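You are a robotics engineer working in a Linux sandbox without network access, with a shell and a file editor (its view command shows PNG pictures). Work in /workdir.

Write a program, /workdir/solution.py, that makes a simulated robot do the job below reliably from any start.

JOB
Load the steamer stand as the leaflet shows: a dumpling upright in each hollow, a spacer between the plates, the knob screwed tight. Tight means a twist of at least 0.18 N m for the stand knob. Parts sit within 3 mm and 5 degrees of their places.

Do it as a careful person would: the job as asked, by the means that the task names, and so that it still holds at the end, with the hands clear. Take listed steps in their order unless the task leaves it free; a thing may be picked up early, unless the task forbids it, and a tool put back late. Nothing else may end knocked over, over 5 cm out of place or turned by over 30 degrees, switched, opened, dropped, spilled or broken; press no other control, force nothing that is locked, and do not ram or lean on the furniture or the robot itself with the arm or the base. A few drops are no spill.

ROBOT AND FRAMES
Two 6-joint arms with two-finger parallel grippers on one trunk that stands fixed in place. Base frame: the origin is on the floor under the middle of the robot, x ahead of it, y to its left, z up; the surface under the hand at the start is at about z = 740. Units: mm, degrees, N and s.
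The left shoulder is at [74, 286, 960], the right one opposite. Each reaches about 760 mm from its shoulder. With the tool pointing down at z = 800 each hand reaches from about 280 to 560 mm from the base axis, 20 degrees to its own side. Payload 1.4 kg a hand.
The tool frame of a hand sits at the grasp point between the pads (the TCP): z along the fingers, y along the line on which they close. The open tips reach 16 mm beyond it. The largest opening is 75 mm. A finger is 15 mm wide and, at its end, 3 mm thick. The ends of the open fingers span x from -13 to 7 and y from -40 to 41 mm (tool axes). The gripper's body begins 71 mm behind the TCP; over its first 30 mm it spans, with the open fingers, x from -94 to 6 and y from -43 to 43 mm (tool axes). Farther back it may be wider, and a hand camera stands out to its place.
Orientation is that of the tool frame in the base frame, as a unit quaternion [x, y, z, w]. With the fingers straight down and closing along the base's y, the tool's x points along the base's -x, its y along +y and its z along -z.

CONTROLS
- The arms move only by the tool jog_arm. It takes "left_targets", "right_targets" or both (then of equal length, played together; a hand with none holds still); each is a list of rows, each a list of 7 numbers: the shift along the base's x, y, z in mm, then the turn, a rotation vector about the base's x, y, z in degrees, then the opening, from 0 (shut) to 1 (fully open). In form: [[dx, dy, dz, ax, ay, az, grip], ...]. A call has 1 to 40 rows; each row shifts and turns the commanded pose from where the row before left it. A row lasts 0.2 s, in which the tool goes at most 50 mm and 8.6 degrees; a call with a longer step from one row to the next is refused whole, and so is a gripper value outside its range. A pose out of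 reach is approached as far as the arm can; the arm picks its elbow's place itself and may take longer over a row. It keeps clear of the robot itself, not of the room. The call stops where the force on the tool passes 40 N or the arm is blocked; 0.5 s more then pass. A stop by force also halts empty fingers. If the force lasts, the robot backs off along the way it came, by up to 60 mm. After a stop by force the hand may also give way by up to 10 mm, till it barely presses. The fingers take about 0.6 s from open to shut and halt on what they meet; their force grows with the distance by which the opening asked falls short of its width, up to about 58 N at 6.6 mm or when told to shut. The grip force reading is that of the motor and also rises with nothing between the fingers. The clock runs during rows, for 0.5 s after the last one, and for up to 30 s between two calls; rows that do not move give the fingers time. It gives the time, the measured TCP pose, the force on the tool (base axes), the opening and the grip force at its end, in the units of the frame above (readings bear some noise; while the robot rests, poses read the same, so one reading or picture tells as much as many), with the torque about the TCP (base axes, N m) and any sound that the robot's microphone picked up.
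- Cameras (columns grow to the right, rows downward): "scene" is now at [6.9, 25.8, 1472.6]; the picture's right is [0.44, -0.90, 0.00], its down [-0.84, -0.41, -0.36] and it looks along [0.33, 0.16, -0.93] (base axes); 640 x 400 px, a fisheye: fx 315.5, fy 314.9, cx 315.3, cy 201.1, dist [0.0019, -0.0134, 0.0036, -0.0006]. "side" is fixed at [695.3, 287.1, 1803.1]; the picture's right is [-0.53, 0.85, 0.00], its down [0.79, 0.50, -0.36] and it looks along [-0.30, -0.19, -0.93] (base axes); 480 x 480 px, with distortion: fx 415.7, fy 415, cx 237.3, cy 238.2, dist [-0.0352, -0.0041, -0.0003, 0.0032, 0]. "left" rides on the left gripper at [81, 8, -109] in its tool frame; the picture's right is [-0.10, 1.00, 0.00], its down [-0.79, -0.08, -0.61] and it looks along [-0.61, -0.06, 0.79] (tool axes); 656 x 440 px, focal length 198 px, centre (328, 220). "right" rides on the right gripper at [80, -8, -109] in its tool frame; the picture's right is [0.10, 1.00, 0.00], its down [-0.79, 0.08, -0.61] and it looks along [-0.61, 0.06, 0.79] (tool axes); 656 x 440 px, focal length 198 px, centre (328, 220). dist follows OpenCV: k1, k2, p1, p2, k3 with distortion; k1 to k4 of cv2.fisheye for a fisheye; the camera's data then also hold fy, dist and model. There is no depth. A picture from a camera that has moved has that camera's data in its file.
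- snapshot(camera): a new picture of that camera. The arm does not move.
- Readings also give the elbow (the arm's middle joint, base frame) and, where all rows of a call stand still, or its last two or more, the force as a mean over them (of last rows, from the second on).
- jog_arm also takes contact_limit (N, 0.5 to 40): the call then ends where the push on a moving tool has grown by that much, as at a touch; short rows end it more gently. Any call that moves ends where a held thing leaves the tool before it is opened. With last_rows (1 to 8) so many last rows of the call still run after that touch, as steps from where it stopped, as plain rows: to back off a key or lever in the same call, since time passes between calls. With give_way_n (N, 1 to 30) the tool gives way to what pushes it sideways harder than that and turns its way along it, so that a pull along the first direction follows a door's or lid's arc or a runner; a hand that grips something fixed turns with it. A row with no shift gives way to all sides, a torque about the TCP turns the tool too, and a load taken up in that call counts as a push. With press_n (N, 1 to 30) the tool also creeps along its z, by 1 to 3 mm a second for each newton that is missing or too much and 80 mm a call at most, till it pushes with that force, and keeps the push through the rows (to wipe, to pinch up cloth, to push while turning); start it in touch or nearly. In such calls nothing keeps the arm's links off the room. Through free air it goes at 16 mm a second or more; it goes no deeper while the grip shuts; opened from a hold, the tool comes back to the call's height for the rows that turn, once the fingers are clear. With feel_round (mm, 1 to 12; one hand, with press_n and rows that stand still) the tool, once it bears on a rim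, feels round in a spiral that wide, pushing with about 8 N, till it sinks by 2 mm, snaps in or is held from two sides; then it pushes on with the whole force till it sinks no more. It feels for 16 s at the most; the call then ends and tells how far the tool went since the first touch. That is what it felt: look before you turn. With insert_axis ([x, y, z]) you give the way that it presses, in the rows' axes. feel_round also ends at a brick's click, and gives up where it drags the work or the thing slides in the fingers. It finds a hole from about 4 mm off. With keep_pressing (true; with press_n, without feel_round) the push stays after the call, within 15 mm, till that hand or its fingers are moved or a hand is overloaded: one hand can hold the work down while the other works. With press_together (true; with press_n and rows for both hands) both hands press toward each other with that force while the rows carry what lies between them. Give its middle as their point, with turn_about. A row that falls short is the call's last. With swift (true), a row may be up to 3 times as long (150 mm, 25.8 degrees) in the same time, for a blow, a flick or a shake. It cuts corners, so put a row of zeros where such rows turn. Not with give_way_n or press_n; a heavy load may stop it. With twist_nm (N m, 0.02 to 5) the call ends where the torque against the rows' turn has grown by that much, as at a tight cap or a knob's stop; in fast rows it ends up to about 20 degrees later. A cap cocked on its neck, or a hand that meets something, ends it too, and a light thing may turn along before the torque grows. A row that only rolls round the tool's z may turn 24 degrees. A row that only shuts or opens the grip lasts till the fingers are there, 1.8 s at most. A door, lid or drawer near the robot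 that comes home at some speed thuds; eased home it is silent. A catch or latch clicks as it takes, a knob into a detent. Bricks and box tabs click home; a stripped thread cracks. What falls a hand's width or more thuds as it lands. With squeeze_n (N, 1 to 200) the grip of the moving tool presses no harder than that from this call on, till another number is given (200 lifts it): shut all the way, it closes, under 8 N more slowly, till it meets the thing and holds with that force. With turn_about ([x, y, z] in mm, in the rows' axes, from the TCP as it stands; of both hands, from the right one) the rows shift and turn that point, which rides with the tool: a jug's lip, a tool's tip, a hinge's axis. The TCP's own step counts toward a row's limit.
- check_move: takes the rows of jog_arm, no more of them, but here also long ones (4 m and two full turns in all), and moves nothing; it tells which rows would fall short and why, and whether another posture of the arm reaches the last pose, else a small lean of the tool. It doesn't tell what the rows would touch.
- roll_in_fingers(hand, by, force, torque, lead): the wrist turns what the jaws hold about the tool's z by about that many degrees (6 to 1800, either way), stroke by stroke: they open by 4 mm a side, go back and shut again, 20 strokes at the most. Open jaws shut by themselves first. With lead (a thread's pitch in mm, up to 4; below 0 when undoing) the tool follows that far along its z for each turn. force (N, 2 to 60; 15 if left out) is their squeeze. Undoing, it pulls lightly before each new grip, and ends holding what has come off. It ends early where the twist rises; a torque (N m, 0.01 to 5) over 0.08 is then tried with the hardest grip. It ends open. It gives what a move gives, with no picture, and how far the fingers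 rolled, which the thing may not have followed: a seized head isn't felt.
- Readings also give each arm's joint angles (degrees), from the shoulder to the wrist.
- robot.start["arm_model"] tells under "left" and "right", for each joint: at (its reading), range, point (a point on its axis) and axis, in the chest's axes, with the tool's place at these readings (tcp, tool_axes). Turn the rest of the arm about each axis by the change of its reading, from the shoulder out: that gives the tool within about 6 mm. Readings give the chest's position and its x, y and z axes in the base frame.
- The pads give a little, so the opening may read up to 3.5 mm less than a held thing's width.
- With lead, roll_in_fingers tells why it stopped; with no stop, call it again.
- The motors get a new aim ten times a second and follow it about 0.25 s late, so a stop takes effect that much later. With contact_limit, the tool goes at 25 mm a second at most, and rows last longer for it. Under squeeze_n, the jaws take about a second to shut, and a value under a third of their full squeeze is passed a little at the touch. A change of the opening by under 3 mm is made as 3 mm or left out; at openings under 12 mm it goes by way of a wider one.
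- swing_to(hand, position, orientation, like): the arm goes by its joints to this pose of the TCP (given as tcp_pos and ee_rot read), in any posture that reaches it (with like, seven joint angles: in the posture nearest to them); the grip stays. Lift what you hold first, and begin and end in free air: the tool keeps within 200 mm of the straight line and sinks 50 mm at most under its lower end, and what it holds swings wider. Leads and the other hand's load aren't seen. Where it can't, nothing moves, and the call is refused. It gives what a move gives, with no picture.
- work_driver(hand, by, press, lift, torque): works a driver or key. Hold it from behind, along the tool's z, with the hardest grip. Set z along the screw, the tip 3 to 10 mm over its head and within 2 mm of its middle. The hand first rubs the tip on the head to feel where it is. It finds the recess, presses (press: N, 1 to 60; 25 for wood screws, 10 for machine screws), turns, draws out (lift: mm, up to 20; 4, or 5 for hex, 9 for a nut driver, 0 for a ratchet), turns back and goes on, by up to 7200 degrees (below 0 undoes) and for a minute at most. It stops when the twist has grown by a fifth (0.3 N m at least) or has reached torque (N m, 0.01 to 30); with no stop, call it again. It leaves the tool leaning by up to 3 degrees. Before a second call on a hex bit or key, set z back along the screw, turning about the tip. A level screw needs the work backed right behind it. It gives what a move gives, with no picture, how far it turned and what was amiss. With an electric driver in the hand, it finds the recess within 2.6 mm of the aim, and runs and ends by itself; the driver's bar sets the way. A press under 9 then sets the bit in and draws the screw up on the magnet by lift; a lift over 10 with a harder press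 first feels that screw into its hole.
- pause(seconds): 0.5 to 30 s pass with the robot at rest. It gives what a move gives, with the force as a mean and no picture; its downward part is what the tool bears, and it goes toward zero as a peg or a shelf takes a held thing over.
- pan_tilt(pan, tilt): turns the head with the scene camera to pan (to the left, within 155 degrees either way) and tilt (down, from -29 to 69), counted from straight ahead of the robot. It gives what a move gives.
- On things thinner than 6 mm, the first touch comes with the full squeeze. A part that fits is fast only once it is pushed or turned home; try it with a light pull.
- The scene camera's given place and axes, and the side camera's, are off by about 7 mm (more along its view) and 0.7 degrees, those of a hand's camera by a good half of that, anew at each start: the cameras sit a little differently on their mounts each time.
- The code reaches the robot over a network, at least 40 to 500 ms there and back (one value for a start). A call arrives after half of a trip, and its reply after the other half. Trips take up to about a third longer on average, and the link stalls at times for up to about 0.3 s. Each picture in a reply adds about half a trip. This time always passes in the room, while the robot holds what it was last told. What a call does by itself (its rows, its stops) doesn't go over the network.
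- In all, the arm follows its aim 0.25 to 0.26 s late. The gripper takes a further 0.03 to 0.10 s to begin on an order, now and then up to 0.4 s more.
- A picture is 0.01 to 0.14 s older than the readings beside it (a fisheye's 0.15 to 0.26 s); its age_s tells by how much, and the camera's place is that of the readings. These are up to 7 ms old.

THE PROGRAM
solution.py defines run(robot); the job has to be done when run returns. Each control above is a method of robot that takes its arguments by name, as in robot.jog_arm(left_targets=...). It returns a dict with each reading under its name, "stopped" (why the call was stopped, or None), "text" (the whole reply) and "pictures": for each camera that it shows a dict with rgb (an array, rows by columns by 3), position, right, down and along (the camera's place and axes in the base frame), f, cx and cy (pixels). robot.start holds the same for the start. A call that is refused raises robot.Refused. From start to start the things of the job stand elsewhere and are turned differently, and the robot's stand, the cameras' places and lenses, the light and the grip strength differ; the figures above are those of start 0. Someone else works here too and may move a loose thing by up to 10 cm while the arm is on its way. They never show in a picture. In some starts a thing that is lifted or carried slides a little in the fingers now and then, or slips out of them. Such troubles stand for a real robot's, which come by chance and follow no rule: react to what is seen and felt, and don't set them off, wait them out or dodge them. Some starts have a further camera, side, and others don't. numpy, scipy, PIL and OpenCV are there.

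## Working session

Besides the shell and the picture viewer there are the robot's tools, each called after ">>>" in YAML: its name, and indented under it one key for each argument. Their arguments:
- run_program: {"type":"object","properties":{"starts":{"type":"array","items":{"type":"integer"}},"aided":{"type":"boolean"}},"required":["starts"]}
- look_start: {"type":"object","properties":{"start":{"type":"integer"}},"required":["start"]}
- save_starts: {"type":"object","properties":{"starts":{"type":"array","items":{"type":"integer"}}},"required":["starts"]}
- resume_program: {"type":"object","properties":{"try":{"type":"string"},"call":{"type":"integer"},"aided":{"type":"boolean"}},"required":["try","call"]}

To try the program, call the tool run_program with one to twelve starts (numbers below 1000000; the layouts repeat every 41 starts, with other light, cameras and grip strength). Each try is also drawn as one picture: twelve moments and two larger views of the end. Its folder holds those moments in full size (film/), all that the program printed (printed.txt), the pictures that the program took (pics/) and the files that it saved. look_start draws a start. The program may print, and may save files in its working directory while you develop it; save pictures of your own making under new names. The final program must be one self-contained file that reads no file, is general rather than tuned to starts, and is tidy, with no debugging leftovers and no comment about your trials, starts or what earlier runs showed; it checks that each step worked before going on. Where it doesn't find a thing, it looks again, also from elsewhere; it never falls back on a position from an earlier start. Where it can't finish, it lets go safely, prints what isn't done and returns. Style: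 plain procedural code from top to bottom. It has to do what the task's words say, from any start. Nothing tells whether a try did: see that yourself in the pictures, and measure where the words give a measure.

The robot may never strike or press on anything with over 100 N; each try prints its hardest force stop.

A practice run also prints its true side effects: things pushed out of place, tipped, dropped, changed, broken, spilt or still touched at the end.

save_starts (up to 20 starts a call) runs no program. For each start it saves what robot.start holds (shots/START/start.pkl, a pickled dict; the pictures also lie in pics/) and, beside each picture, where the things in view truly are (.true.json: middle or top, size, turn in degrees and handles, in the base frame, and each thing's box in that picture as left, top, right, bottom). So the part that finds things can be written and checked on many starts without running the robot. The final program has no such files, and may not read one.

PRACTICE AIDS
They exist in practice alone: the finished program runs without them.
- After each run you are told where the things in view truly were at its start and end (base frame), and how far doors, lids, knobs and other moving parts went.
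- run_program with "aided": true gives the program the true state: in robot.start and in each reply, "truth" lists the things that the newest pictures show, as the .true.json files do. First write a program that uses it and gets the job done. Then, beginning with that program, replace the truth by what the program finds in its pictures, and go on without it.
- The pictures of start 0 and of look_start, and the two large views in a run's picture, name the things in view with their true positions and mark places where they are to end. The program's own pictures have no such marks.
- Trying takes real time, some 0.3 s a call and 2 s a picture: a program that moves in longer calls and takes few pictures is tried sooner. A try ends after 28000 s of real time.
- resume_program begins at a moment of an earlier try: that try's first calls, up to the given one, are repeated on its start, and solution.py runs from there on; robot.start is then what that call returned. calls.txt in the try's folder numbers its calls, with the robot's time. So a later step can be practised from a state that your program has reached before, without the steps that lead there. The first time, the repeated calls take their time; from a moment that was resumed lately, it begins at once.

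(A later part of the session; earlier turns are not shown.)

```bash
cd /workdir && wc -l src/*.py && cat src/p1_kin.py && cat src/p4_things.py
```

```text
    93 src/dev.py
   228 src/p1_kin.py
   200 src/p2_motion.py
   305 src/p3_calib.py
   445 src/p4_things.py
   223 src/p5_plan.py
   401 src/p6_skills.py
   486 src/p7_job.py
  2381 total
"""Load the dumpling steamer: plate, four dumplings, spacer, ... and the knob on top.

The joint readings are several degrees off, so the program first calibrates both arms against the
mottled table top, and works in the table's frame from then on. Lengths are mm, angles degrees.
"""
from contextlib import suppress
from functools import cache
from itertools import chain, islice, product

import cv2
import numpy as np
from scipy.ndimage import gaussian_filter, map_coordinates, minimum_filter1d
from scipy.optimize import least_squares
from scipy.sparse.csgraph import dijkstra
from scipy.spatial import cKDTree
from scipy.spatial.transform import Rotation

TABLE = 740.0
UP = np.array([0.0, 0.0, 1.0])
HANDS = ("left", "right")


class Record:
    """A plain bundle of named values."""

    def __init__(self, **values):
        vars(self).update(values)


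class Trouble(Exception):
    """A step did not work out."""


class NoWay(Trouble):
    """A pose cannot be reached from here; nothing has moved."""


W = Record()  # everything that is known about the robot and the scene; filled in by run()


# ---------------------------------------------------------------- geometry

def turn(vector):
    """Rotation matrices for rotation vectors."""
    return Rotation.from_rotvec(np.radians(vector)).as_matrix()


def turn_of(matrix):
    """Rotation vectors for rotation matrices."""
    return np.degrees(Rotation.from_matrix(matrix).as_rotvec())


def about(axis, angle):
    """Rotation matrices about the x, y or z axis (0, 1, 2), for any array of angles."""
    angle = np.radians(angle)
    i, j = (axis + 1) % 3, (axis + 2) % 3
    m = np.zeros(np.shape(angle) + (3, 3))
    m[..., axis, axis] = 1
    m[..., i, i] = m[..., j, j] = np.cos(angle)
    m[..., j, i] = np.sin(angle)
    m[..., i, j] = -np.sin(angle)
    return m


def length(v):
    return np.linalg.norm(v, axis=-1)


def unit(v):
    return v / np.maximum(length(v), 1e-9)[..., None]


def wrap(angle, period=360.0):
    return (angle + period / 2) % period - period / 2


def bearing(v):
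    return np.degrees(np.arctan2(v[..., 1], v[..., 0]))


def toward(angle):
    """Level unit vectors for bearings."""
    return about(2, angle)[..., 0]


def at_height(p, z):
    return np.array([p[0], p[1], z], float)


def attitude(heading, tilt):
    """Tool axes with the jaws closing level and the fingers leaning by tilt toward heading."""
    return about(2, heading) @ about(1, -np.asarray(tilt, float)) @ np.diag([-1.0, 1.0, -1.0])


def upright(axis):
    """The smallest rotation that sets this axis vertical."""
    normal = np.cross(axis, UP)
    return turn(unit(normal) * np.degrees(np.arctan2(length(normal), axis[2])))


# ---------------------------------------------------------------- the arms' kinematics

JOINTS = [0, 1, 3, 4, 5, 6]  # the six real joints among the seven readings
LEVEL_TOOL = np.array([[0.0, 0, 1], [0, 1, 0], [-1, 0, 0]])
WRIST_TO_TCP = np.array([44.05, 0.0, 166.35])
SHOULDER_OUT, UPPER_ARM, FOREARM, ELBOW_DROP, WRIST_LINK = 20.0, 264.0, 245.0, 60.0, 74.0
STRAIGHT = np.degrees(np.arctan2(ELBOW_DROP, FOREARM))  # the elbow's reading when the arm is stretched
FOLDING = np.array([0, -0.49, 1, -0.51, 0, 0])  # the joints' shares in drawing the wrist straight in

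# How far each joint trails its command, as (expected value, spread): by friction, by friction per
# N m, by a steady offset, per N m of the arm's weight and per N m of a held weight.
TRAILING = np.array([
    [0.3, 0.2, 0.3, 0.45, 0.58, 0.58], [0.08, 0.1, 0.1, 0.12, 0.1, 0.1],
    [0, 0.115, 0.09, 0.4, 0, 0], [0, 0.02, 0.02, 0.15, 0.2, 0],
    [0, 0, 0, 0, 0, 0], [0.08, 0.3, 0.3, 0.15, 0.1, 0.1],
    [0, 0, 0, 0, 0, 0], [0, 0.04, 0.05, 0.3, 0.3, 0],
    [0, -0.53, -0.53, -4.2, -4.2, -4.2], [0, 0, 0, 0, 0, 0]]).reshape(5, 2, 6)

# Arm errors as (expected value, spread): joint zeros, sag per N m, play with the load, play with
# the motion, the camera's shift and turn on its mount, and the shift and lean of the arm's foot.
ERRORS = np.array([
    [0, 0, 0, 0, 0, 0], [0.6, 0.6, 0.8, 3.5, 2.0, 2.5],
    [0, 0.06, -0.05, 0.45, 0.1, 0], [0, 0.03, 0.06, 0.3, 0.3, 0],
    [0, 0, 0, 0.15, 0.05, 0], [0, 0, 0, 0.15, 0.08, 0.2],
    [-0.14, -0.07, -0.02, -0.03, -0.09, -0.05], [0.03, 0.03, 0.03, 0.03, 0.03, 0.03],
    [0, 0, 0, 0, 0, 0], [3.5, 3.5, 5.0, 0.35, 0.35, 0.35],
    [0, 0, 0, 0, 0, 0], [15, 10, 8, 0.1, 0.1, 0]]).reshape(6, 2, 6)
STAND_LEAN_SPREAD = np.array([1.0, 1.0, 6.0])  # the robot's lean about x and y, and its height


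def forward(arm, q):
    """TCP, tool axes and the points elbow, wrist pitch and wrist centre for joint angles."""
    side = arm.side
    swing = about(2, -side * q[..., 0])
    fore = q[..., 1] + q[..., 2] - 90
    link = swing @ about(1, fore + q[..., 3])
    axes = link @ about(2, side * (q[..., 4] - 90)) @ about(0, -side * q[..., 5]) @ LEVEL_TOOL
    elbow = arm.foot + SHOULDER_OUT * swing[..., 0] + UPPER_ARM * (swing @ about(1, q[..., 1]))[..., 2]
    pitch = elbow + swing @ about(1, fore) @ np.array([FOREARM, 0, ELBOW_DROP])
    wrist = pitch + WRIST_LINK * link[..., 0]
    return wrist + axes @ WRIST_TO_TCP, axes, (elbow, pitch, wrist)


def inverse(arm, place, axes):
    """Joint angles for a tool pose; the elbow's angle comes out negative where it is too far."""
    wrist = place - axes @ WRIST_TO_TCP - arm.foot
    swing = bearing(wrist)
    m = about(2, -swing) @ axes @ LEVEL_TOOL.T
    pitch = np.arctan2(-m[..., 2, 0], m[..., 0, 0])
    out = length(wrist[..., :2]) - SHOULDER_OUT - WRIST_LINK * np.cos(pitch)
    rise = wrist[..., 2] + WRIST_LINK * np.sin(pitch)
    fore = np.hypot(FOREARM, ELBOW_DROP)
    cosine = (out ** 2 + rise ** 2 - UPPER_ARM ** 2 - fore ** 2) / (2 * UPPER_ARM * fore)
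    bend = np.arccos(np.clip(cosine, -1, 1))
    q2 = np.degrees(np.arctan2(out, rise) - np.arctan2(fore * np.sin(bend), UPPER_ARM + fore * np.cos(bend)))
    q3 = np.degrees(bend) + STRAIGHT
    q4 = np.degrees(pitch) - q2 - q3 + 90
    q5 = 90 + arm.side * np.degrees(np.arcsin(np.clip(m[..., 1, 0], -1, 1)))
    q6 = -arm.side * np.degrees(np.arctan2(-m[..., 1, 2], m[..., 1, 1]))
    q3 = np.where(cosine > 1, -100 * (cosine - 1), q3)
    return np.stack([-arm.side * swing, q2, q3, q4, q5, q6], -1)


def gravity_torques(arm, q):
    """Rough torques about each joint, in N m: of the arm's own weight, and of what the hand bears."""
    place, axes, (elbow, pitch, wrist) = forward(arm, q)
    swing = about(2, -arm.side * q[..., 0])
    shoulder = arm.foot + SHOULDER_OUT * swing[..., 0]
    across = swing[..., 1]
    masses = [(1.3, (shoulder + elbow) / 2), (1.0, (elbow + pitch) / 2), (0.45, wrist),
              (0.4, place + axes @ [-44, 0, -190]), (0.7, place + axes @ [-42, 0, -100])]
    pivots = [(shoulder, across), (elbow, across), (pitch, across),
              (wrist, arm.side * np.cross(unit(wrist - pitch), across)), (wrist, -arm.side * axes[..., 2])]
    own, borne = np.zeros((2,) + q.shape)
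    for n, (point, axis) in enumerate(pivots):
        lever = np.cross(-9.81e-3 * UP, axis)
        own[..., n + 1] = sum(kg * ((middle - point) * lever).sum(-1) for kg, middle in masses[n:])
        borne[..., n + 1] = arm.bears * ((place - point) * lever).sum(-1)
    return own, borne


def joint_error(errors, torque, way):
    return errors[0] + errors[1] * torque + errors[2] * np.tanh(torque / 0.03) + errors[3] * way


def least_bend(arm, errors, q):
    """The elbow's bend at which the arm reaches farthest.

    The shift in the readings is made up by the joints, which falls short as the elbow straightens.
    """
    rise = np.radians(q[..., 1] - FOLDING[1] * (q[..., 2] - STRAIGHT))
    outward = toward(-arm.side * q[..., 0]) @ errors[5, :3] * np.sin(rise)
    return np.degrees(np.sqrt(abs(outward) * (1 / UPPER_ARM + 1 / FOREARM))) + 1e-3


def real_angles(arm, errors, q, torque, way):
    q = q + joint_error(errors, torque, way)
    least = least_bend(arm, errors, q)
    bend = np.maximum(q[..., 2] - STRAIGHT, least)
    return q + (np.hypot(bend, least ** 2 / bend) - bend)[..., None] * FOLDING


def mounting(arm, errors, lean):
    """Rotation and shift that carry the arm's nominal frame into the table's."""
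    rotation = turn(errors[5, 3:] + [lean[0], lean[1], 0])
    return rotation, arm.foot - rotation @ arm.foot + errors[5, :3] + [0, 0, lean[2] + np.radians(lean[0]) * arm.foot[1]]


def true_pose(arm, q, way=0.0):
    """Where the tool really is at these motor angles, reached moving this way."""
    place, axes, _ = forward(arm, real_angles(arm, arm.errors, q, sum(gravity_torques(arm, q)), way))
    rotation, shift = mounting(arm, arm.errors, W.lean)
    return place @ rotation.T + shift + arm.drift, rotation @ axes


def motor_angles(arm, place, axes, way=0.0):
    """Motor angles that really bring the tool to a pose."""
    rotation, shift = mounting(arm, arm.errors, W.lean)
    q = inverse(arm, (place - shift - arm.drift) @ rotation, rotation.T @ axes)
    bend, least = np.maximum(q[..., 2] - STRAIGHT, 0), least_bend(arm, arm.errors, q)
    q = q - (bend - np.sqrt(bend ** 2 / 2 + np.sqrt(np.maximum(bend ** 4 / 4 - least ** 4, 0))))[..., None] * FOLDING
    return q - joint_error(arm.errors, sum(gravity_torques(arm, q - arm.errors[0])), way)


def spare_angle(arm, q):
    """How far the joints are from the nearest end of their range; a stretched elbow counts as one."""
    stretch = q[..., 2] - STRAIGHT - np.maximum(1.15 * least_bend(arm, arm.errors, q), 8)
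    return np.minimum(np.minimum(q - arm.low, arm.high - q).min(-1), stretch)


# ---------------------------------------------------------------- shapes

# Every part is round. Its outline is given as (radius, height above its base).
PROFILES = {
    "stand": [(62, 2.6), (13.5, 15), (12, 22)],
    "rod": [(4, 0), (4, 168)],
    "plate": [(63, 0), (76, 11), (84, 11), (84, 12.2), (12, 12.2), (12, 28)],
    "spacer": [(11, 0), (11, 23), (10, 24)],
    "knob": [(11, 0), (11, 9), (14.7, 13), (14.7, 29), (12, 32)],
    "dumpling": [(12, 0), (15.8, 2.5), (18.2, 6.5), (19.2, 11.5), (18.8, 16), (16.8, 21.5), (12.8, 27), (7.5, 32), (3.2, 36), (1.5, 39)]}
HEIGHT = {kind: profile[-1][1] for kind, profile in PROFILES.items()}
RADIUS = {kind: max(r for r, _ in profile) for kind, profile in PROFILES.items()}
WAIST = {"stand": 2.6, "plate": 12.2, "spacer": 12.0, "knob": 21.0, "dumpling": 11.5}  # where each is widest
FALLEN = {"spacer": [90], "knob": [84, 180]}  # the leans at which these can lie; a dumpling can at almost any
SMALL = {"spacer": 30, "knob": 20, "dumpling": 42}  # the parts that can fall over, and the lean from which they right themselves
DECK = 12.2
HOLLOWS = 50 * toward(45 + 90.0 * np.arange(4)) + 3 * UP
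STEAM_HOLES = np.array([r * toward(90.0 * k + angle) + DECK * UP for k in range(4)
                        for r, angle in [(58, 0), (66, -5), (66, 5), (75, -9), (75, 0), (75, 9)]])
PLEATS, PLEATED, PLEAT_ANGLES = 11, 0.43, np.arange(66) * 360 / 66
PLEAT_POINTS = np.array([np.interp(z, [15, 21, 27, 33], [16.9, 14.7, 10.5, 5.2]) * toward(PLEAT_ANGLES) + z * UP for z in np.arange(13, 30, 2.0)])
COUNT = {"stand": 1, "plate": 3, "spacer": 2, "knob": 1, "dumpling": 12}
NEAR = 45.0  # distances beyond this are of no interest


def surface_points(kind, around):
    return np.array([r * toward(a) + z * UP for r, z in PROFILES[kind] for a in np.arange(around) * 360 / around])


def distance_table(kind):
    """Signed distance to a part's surface by radius and height, in half millimetres."""
    half = np.array(PROFILES[kind], np.float32)
    polygon = np.vstack([half, half[::-1] * np.float32([-1, 1])])
    return np.array([[-cv2.pointPolygonTest(polygon, (r, z), True) for z in np.arange(-NEAR, HEIGHT[kind] + NEAR, 0.5)]
                     for r in np.arange(0, RADIUS[kind] + NEAR, 0.5)])


CLOUDS = {kind: surface_points(kind, 72) for kind in PROFILES}
DISTANCES = {kind: distance_table(kind) for kind in PROFILES}


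def new_thing(kind, place, axes=None):
    """A part; it is done once it is in its place, and sure once it is known which way up it is."""
    return Record(kind=kind, place=np.array(place, float), axes=np.eye(3) if axes is None else axes,
                  done=False, sure=False, tilt=None)


def on_thing(thing, points):
    return thing.place + points @ thing.axes.T


def surface_distance(thing, points):
    local = (points - thing.place) @ thing.axes
    return map_coordinates(DISTANCES[thing.kind], [2 * length(local[..., :2]), 2 * (local[..., 2] + NEAR)], order=1, mode="nearest")


def lean_of(thing):
    return np.degrees(np.arccos(np.clip(thing.axes[2, 2], -1, 1)))


def waist_of(thing):
    return on_thing(thing, WAIST[thing.kind] * UP)


def support_height(kind, places):
    """The level that a part rests on at these places: the table, the tray's leaf or, if it is small, a plate."""
    level = TABLE + 4.0 * (plan_value(W.room_on_leaf, places) > 0)
    for plate in W.things:
        if plate.kind == "plate" and kind in SMALL:
            off = length((places[..., None, :] - on_thing(plate, HOLLOWS))[..., :2]).min(-1)
            over = length((places - plate.place)[..., :2]) < RADIUS["plate"]
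            level = np.maximum(level, over * (plate.place[2] + np.interp(off, [7, 22], [HOLLOWS[0, 2], DECK])))
    return level


def resting(kind, place, axes=np.eye(3)):
    """A part with these axes that touches down with its waist over a place."""
    height = support_height(kind, place) - (CLOUDS[kind] @ axes[2]).min() * (axes[2, 2] < 1)
    return new_thing(kind, at_height(place - WAIST[kind] * axes[:, 2], height), axes)


def with_rod(things):
    return things + [new_thing("rod", thing.place, thing.axes) for thing in things if thing.kind == "stand"]


def hand_blocks(side, width):
    """The gripper as convex blocks in the tool's axes, each the corners of a lower and an upper rectangle."""
    def rectangle(x0, x1, y0, y1, z):
        return [(x0, y0, z), (x1, y0, z), (x1, y1, z), (x0, y1, z)]
    gap, lens = width / 2, 8 * side
    blocks = [[rectangle(-8, 7, s * gap, s * (gap + 3), 16), rectangle(-13, 7, s * gap, s * (gap + 6.5), 0)] for s in (1, -1)]
    blocks += [[rectangle(-13, 7, s * gap, s * (gap + 6.5), 0), rectangle(-66, 7, s * (gap + 2), s * (gap + 24), -62)] for s in (1, -1)]
    boxes = [(-94, 7, -gap - 24, gap + 24, -63, -72), (-94, 6, -43, 43, -72, -101), (-72, -16, -28, 28, -101, -200),
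             (-16, 78, lens - 9, lens + 9, -118, -130), (75, 100, lens - 13, lens + 13, -108, -134)]
    return np.array(blocks + [[rectangle(*box[:4], box[4]), rectangle(*box[:4], box[5])] for box in boxes], float)


# ---------------------------------------------------------------- seeing the parts

def ramp(value, zero, one):
    return np.clip((value - zero) / (one - zero), 0, 1)


def classify(view):
< truncated lines 345-426 >
...st, 0.3, 0.55) / (1 + (left / tolerance) ** 2)
            amounts = np.linalg.solve(slope.T * weight @ slope + np.eye(len(freedom)), slope.T * weight @ (miss + slope @ start))
            left = miss - slope @ (amounts - start)
    seen = usable[:, len(where) // 2]
    fits = seen & (contrast > 0.35) & (abs(left) < 0.8 + 0.9 * scale)
    found = moved(thing, amounts @ freedom, pivot)
    found.misfit = (np.where(fits, abs(left) / (0.8 + 0.9 * scale), 1) @ seen + 1) / (seen.sum() + 1)
    return found, seen.mean(), fits.sum() / max(seen.sum(), 1)


def fit_holes(view, plate, freedom, others=(), search=6.0, yaws=np.arange(-45, 45, 1.0)):
    """Move a plate till its steam holes fit. Returns it and the number of holes that do."""
    grey = cv2.GaussianBlur(np.log(view.rgb.mean(2) + 8), (0, 0), 0.5)
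    size = 2 * int(2.6 * view.focal[0] / length(plate.place - view.place)) + 3
    spots = cv2.morphologyEx(grey, cv2.MORPH_BLACKHAT, np.ones((size, size))) * in_sight(view, list(others))
    flat = sample(spots, project(view, on_thing(plate, level_grid((0, 0), 100, 1.0, DECK))), 0)
    flat = np.minimum(flat, 0.6)
    flat = cv2.GaussianBlur(flat, (0, 0), 1.2) - cv2.GaussianBlur(flat, (0, 0), 3.0)
    shifts = (square(search, 1.0) + [100, 100, 0])[:, None]
    scores = np.array([sample(flat, shifts + STEAM_HOLES @ about(2, yaw).T, 0).sum(1) for yaw in yaws])
    yaw, shift = np.unravel_index(np.argmax(scores), scores.shape)
    found = new_thing("plate", on_thing(plate, shifts[shift, 0] - [100, 100, 0]), plate.axes @ about(2, yaws[yaw]))
    pivot, amounts = on_thing(found, 20 * UP), np.zeros(len(freedom))
    patch = square(4, 0.5)[length(square(4, 0.5)) <= 4]
    for tolerance in (2.0, 1.0, 0.4, 0.3):
        now = moved(found, amounts @ freedom, pivot)
        points = on_thing(now, STEAM_HOLES)
        pixels = project(view, points[:, None] + patch @ now.axes.T)
        values = sample(spots, pixels, 0)
        peak = values.max(1)
        core = np.maximum(values - 0.4 * peak[:, None], 0) + 1e-9
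        miss = (core[..., None] * pixels).sum(1) / core.sum(1)[:, None] - project(view, points)
        round_spot = (peak > 0.15) & ((core > 1e-6).mean(1) < 0.5)
        weight = round_spot / (1 + (length(miss) / tolerance) ** 2) ** 2 / 0.04
        slope = pixel_slopes(view, points, freedom, pivot)
        amounts = np.linalg.solve(np.einsum("n,nki,nkj->ij", weight, slope, slope) + np.eye(len(freedom)),
                                  np.einsum("n,nki,nk->i", weight, slope, miss + slope @ amounts))
    return moved(found, amounts @ freedom, pivot), int((round_spot & (length(miss) < 0.5)).sum())


def fit_pleats(view, dumpling, shifts, others=(), squash=np.eye(3)):
    """Shift a dumpling till its pleats fit. Returns it and their score, which passes PLEATED where they do."""
    scale = view.focal[0] / length(dumpling.place - view.place)
    grey, mask = np.log(view.rgb.mean(2) + 8), in_sight(view, list(others))
    creases = (cv2.GaussianBlur(grey, (0, 0), 1.6 * scale) - cv2.GaussianBlur(grey, (0, 0), max(0.45 * scale, 0.5))).clip(-0.04, 0.04)
    points = dumpling.place + PLEAT_POINTS @ (squash @ dumpling.axes).T
    normals = unit(np.cross(np.gradient(points, axis=1), np.gradient(points, axis=0)))
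    facing = ramp((normals * unit(view.place - points)).sum(-1), 0.2, 0.5)
    facing[0, 0] += 1e-6
    waves = np.exp(1j * PLEATS * np.radians(PLEAT_ANGLES + 0 * facing))[facing > 0]
    pixels = project(view, points[facing > 0] + shifts[:, None])
    weight, values = facing[facing > 0] * sample(mask, pixels, 0), sample(creases, pixels, 0)
    values -= ((values * weight).sum(1) / (weight.sum(1) + 1e-6))[:, None]
    first, second = (values * weight) @ waves, (values * weight) @ waves ** 2
    strength = abs(first) + (second * np.conj(unit(first[:, None])[:, 0]) ** 2).real
    scores = strength / np.sqrt(((values ** 2 + 1e-5) * weight).sum(1) * max(facing.sum(), 150) + 1e-9)
    peak = np.maximum(scores - 0.85 * scores.max(), 1e-9) * (length(shifts - shifts[np.argmax(scores)]) < 2.5)
    return new_thing("dumpling", dumpling.place + peak @ shifts / peak.sum(), dumpling.axes), scores.max()


def square(half, step=0.75):
    """Level shifts in all directions."""
    return level_grid((0, 0), half, step, 0).reshape(-1, 3)


SINKING = 30 * np.eye(6)[2:3]
SLIDING = 30 * np.eye(6)[:2]
SLIDING_AND_SPINNING = np.diag([30, 30, 0.3, 0.1, 0.1, 30])


def resting_axes(kind, step):
    """The ways in which a small part can rest: upright, or fallen toward bearings a step apart."""
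    return [np.eye(3)] + [about(2, way) @ about(1, lean) for lean in FALLEN[kind]
                          for way in range(0, 180 if kind == "spacer" else 360, step if lean < 180 else 360)]


def identify(view, kind, place, others):
    """The resting pose in which a spacer or the knob best fits the picture near a place; None if none does."""
    options = []
    for axes in resting_axes(kind, 12):
        guess = resting(kind, place, axes)
        found, seen, fits = fit_outline(view, guess, SLIDING, others)
        if seen > 0.4 and fits > 0.6 and length(found.place - guess.place) < 15:
            options.append((0.5 - found.misfit + 0.03 * (axes[2, 2] == 1), found))
    merit, found = max(options, key=lambda option: option[0], default=(0, None))
    note("identify", kind, ['%.2f %d %d' % (m, lean_of(t), bearing(t.axes[:, 2])) for m, t in sorted(options, key=lambda o: -o[0])[:4]], options and '%.2f' % options[0][0])
    return found if merit > 0 else None


# A dumpling that may lie any way is told by the directions of the edges in a patch square to the line
# of sight. These are kept as complex numbers of twice their angle, so that light and dark don't matter.
PATCH, LIKELY = level_grid((0, 0), 29.6, 0.8, 0), 0.52
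WAYS = np.array([(1 - z * z) ** 0.5 * toward(137.5 * n) + z * UP for n, z in enumerate(np.linspace(-0.998, 0.998, 500))])


def edges_of(patch):
    down, right = np.gradient(patch, 0.8)
    return (right + 1j * down) ** 2


def filled_patch(points):
    """The area that points cover in the patch, and the edges along its border."""
    corners = cv2.convexHull(np.int32((points[..., :2].reshape(-1, 2) - PATCH[0, 0, :2]) * 20))
    area = cv2.fillConvexPoly(np.zeros(PATCH.shape[:2], np.float32), corners, 1, cv2.LINE_8, 4)
    edges = edges_of(gaussian_filter(area, 1.6))
    return area, edges / (abs(edges).max() + 1e-9)


@cache
def dumpling_patterns():
    """For each way that a dumpling's axis may point: the edges of its outline, rim and pleats, and its plain base."""
    heights = np.arange(0, 39.1, 0.5)[:, None]
    radii = np.interp(heights, *np.array(PROFILES["dumpling"]).T[::-1]) - 0.4
    skin = radii[..., None] * toward(np.arange(0, 360, 1.5)) + (heights[..., None] - WAIST["dumpling"]) * UP
    pleats = np.gradient(gaussian_filter(skin, (1.5, 0, 0)), axis=0)
    normals, patterns = unit(np.cross(np.gradient(skin, axis=1), pleats)), []
    for way in WAYS:
        axes = upright(way)
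        points, shown = skin @ axes, (normals @ axes[:, 2] > 0.25) & (heights > 6) & (heights < 35)
        border, (base, rim) = filled_patch(points[::2, ::4])[1], filled_patch(points[0])
        rim = rim * (way[2] < -0.1) * ramp(abs(border), 0.5, 0)
        inside, edges = ramp(abs(border) + abs(rim), 0.5, 0), 0 * border
        columns, rows = np.rint((points[shown][:, :2] - PATCH[0, 0, :2]) / 0.8).astype(int).T
        edges[rows, columns] = -(unit(pleats[shown] @ axes[:, :2]) @ [1, 1j]) ** 2
        edges = edges * inside + 2.2 * border + 2 * rim
        pattern = np.ravel([edges.real, edges.imag, -0.6 * base * inside * (way[2] < -0.1)])
        patterns.append(pattern / length(pattern) * max(1 - way[2] / 4, 1) / 37.5)
    return np.float32(patterns)


def facing(view, place):
    """The axes of a patch at a place, as rows; the last points at the camera."""
    back = unit(view.place - place)
    across = unit(np.cross(UP + 1e-6, back))
    return np.array([across, np.cross(back, across), back])


def match_dumpling(view, waists):
    """Scores by place and by way for a dumpling with its waist there; they pass LIKELY where one is."""
    grey, mask, fields = np.log(view.rgb.mean(2) + 8), in_sight(view, held_things(view)), []
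    for waist in waists:
        pixels = project(view, waist + PATCH @ facing(view, waist))
        edges, clear = edges_of(sample(grey, pixels, 0)), sample(mask, pixels, 0) > 0.9
        real, imaginary, energy = cv2.split(cv2.GaussianBlur(np.dstack([edges.real, edges.imag, abs(edges)]), (0, 0), 0.9))
        edges = (real + 1j * imaginary) / (energy + 1.5e-4)
        fields.append(np.ravel(np.float32([edges.real, edges.imag, abs(edges) - 0.3]) * clear))
    nearest = np.argmax(WAYS @ facing(view, waists.mean(0)).T @ WAYS.T, 1)
    return np.array(fields) @ dumpling_patterns()[nearest].T


def sight_dumpling(view, waist, reach):
    """For each way, a dumpling's best score within reach of a place and the direction in which the camera then sees it."""
    waists = waist + square(reach, 1.5) @ facing(view, waist)
    scores = match_dumpling(view, waists)
    peaks = np.maximum(scores - scores.max(0) + 0.04, 0)
    return Record(scores=scores.max(0), camera=view.place, directions=unit(peaks.T @ (waists - view.place)))


def dumpling_from(sightings, waist, axis=None):
    """The dumpling that these sightings near a place agree on, its score, and its lead over all other ways."""
    scores = np.mean([sighting.scores for sighting in sightings], 0)
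    near = WAYS @ (WAYS[np.argmax(scores)] if axis is None else axis)
    peak = np.maximum(scores - scores[near > 0.95].max() + 0.04, 0) * (near > 0.9)
    guess = resting("dumpling", waist, upright(unit(peak @ WAYS) if axis is None else axis).T)
    normal = np.diag([0.01, 0.01, 0.15])
    pull = normal @ (waist_of(guess) if axis is None else waist)
    for sighting in sightings:
        direction = unit(peak @ sighting.directions)
        across = (np.eye(3) - np.outer(direction, direction)) * ramp(peak @ sighting.scores / peak.sum(), 0.35, 0.7)
        normal, pull = normal + across, pull + across @ sighting.camera
    guess.place = guess.place + np.linalg.solve(normal, pull) - waist_of(guess)
    return guess, scores[near > 0.95].max(), scores[near > 0.95].max() - scores[near < 0.7].max()


def scan_for_dumpling(view, plate, known):
    """A dumpling anywhere on a plate but where those that are known lie; or None."""
    waists = plate.place + square(78, 3.0)[length(square(78, 3.0)) < 78]
    waists[:, 2] = support_height("dumpling", waists) + 17
    free = np.all([length((waists - waist_of(other))[:, :2]) > 30 for other in known] + [length((waists - plate.place)[:, :2]) > 25], 0)
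    scores = match_dumpling(view, waists[free]).max(1) if free.any() else np.zeros(1)
    note("scan %.2f" % scores.max(), free.any() and waists[free][np.argmax(scores)])
    return resting("dumpling", waists[free][np.argmax(scores)]) if scores.max() > LIKELY else None


def find_shapes(view, kind, middle, half, others=(), level=TABLE):
    """Things of a kind's colour and size within a square of a level, the best fitting first."""
    radius = RADIUS[kind]
    grid = level_grid(middle, half + 2 * radius, radius / 7, level + min(0.5 * HEIGHT[kind], 0.8 * radius))
    pixels = project(view, grid)
    flat, clear = sample(view.grades[kind].astype(np.float32), pixels, 0), sample(in_sight(view, list(others)), pixels, 0)
    away = length(level_grid((0, 0), 12, 1, 0)) / 7
    disc, ring = (cv2.filter2D(flat * clear, -1, np.float32(k)) / (cv2.filter2D(clear, -1, np.float32(k)) + 0.1 * k.sum())
                  for k in (away < 0.8, (away > 1.25) & (away < 1.7)))
    score = disc - ring
    peaks = (score == cv2.dilate(score, np.ones((11, 11)))) & (score > 0.3)
    found = []
    for value, spot in sorted(zip(score[peaks], grid[peaks]), key=lambda pair: -pair[0])[:40]:
        guess = resting(kind, spot) if level == TABLE else new_thing(kind, at_height(spot, level))
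        thing, seen, fits = fit_outline(view, guess, SLIDING, others)
        thing, seen, fits = fit_outline(view, thing, SLIDING, others) if fits > 0.3 else (thing, seen, fits)
        if seen > 0.4 and fits > 0.5 and all(length(thing.place - other.place) > radius for _, other in found):
            found.append((fits * (1 + seen) + value / 4, thing))
    return [thing for _, thing in sorted(found, key=lambda pair: -pair[0])]


# ---------------------------------------------------------------- the layout, from the head camera

PLAN = level_grid((450, 100), 900, 4.0, TABLE)  # the cells of the maps of the table


def plan_value(cells, points):
    index = np.clip(np.rint((points[..., :2] - PLAN[0, 0, :2]) / 4).astype(int), 0, len(PLAN) - 1)
    return cells[index[..., 1], index[..., 0]]


def distance_from(cells):
    return 4 * cv2.distanceTransform(np.uint8(~cells), cv2.DIST_L2, 5) - 2


def largest_patch(cells):
    _, labels, stats, _ = cv2.connectedComponentsWithStats(np.uint8(cells))
    return labels == 1 + np.argmax(stats[1:, cv2.CC_STAT_AREA]) if len(stats) > 1 else cells


def filled(polygon):
    corners = np.rint((polygon.reshape(-1, 2) - PLAN[0, 0, :2]) / 4).astype(np.int32)
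    return cv2.fillConvexPoly(np.zeros(PLAN.shape[:2], np.uint8), corners, 1) > 0


def head_view(pan=10, tilt=55):
    W.robot.pan_tilt(pan=pan, tilt=tilt)
    W.robot.pause(seconds=0.5)
    view = new_view("scene")
    locate_view(view, 60)
    classify(view)
    return view


def map_fixtures(view):
    """Map the table's extent, the tray and whatever else stands in the way."""
    pixels = project(view, PLAN)
    bare, leaf, pale = (sample(view.grades[name].astype(np.float32), pixels, 0) > 0.5 for name in ("table", "leaf", "plate"))
    table = filled(cv2.convexHull(np.float32(PLAN[largest_patch(cv2.erode(np.uint8(bare), np.ones((3, 3))))][:, :2])))
    leaf = largest_patch(sample(view.grades["leaf"].astype(np.float32), project(view, PLAN + 4 * UP), 0) * table > 0.5)
    if leaf.sum() < 1000:
        raise Trouble("the tray is not in sight")
    middle, size, angle = cv2.minAreaRect(np.float32(PLAN[leaf][:, :2]))
    leaf, tray = (filled(cv2.boxPoints((middle, np.add(size, rim), angle))) for rim in (0, 30))
    unknown = cv2.morphologyEx(np.uint8(table & pale & ~tray), cv2.MORPH_CLOSE, np.ones((5, 5))) > 0
    leaflet = largest_patch(unknown)
    leaflet = filled(cv2.convexHull(np.float32(PLAN[leaflet][:, :2]))) if leaflet.sum() > 2200 else leaflet & False
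    crossbar = (PLAN[..., 0] < 166) & (abs(PLAN[..., 1]) < 430)
    shoulders = np.minimum(*(length((PLAN - arm.foot)[..., :2]) for arm in W.arms.values())) < 65
    W.walls = [(distance_from(tray & ~leaf), 0, TABLE + 13), (distance_from(leaflet), 0, TABLE + 240),
               (distance_from(crossbar), 805, 882), (distance_from(shoulders), 805, 1010)]
    W.on_table = table
    W.room_on_table = np.minimum(distance_from(~table) - 10, distance_from(tray | leaflet))
    W.room_on_leaf = distance_from(~leaf)
```

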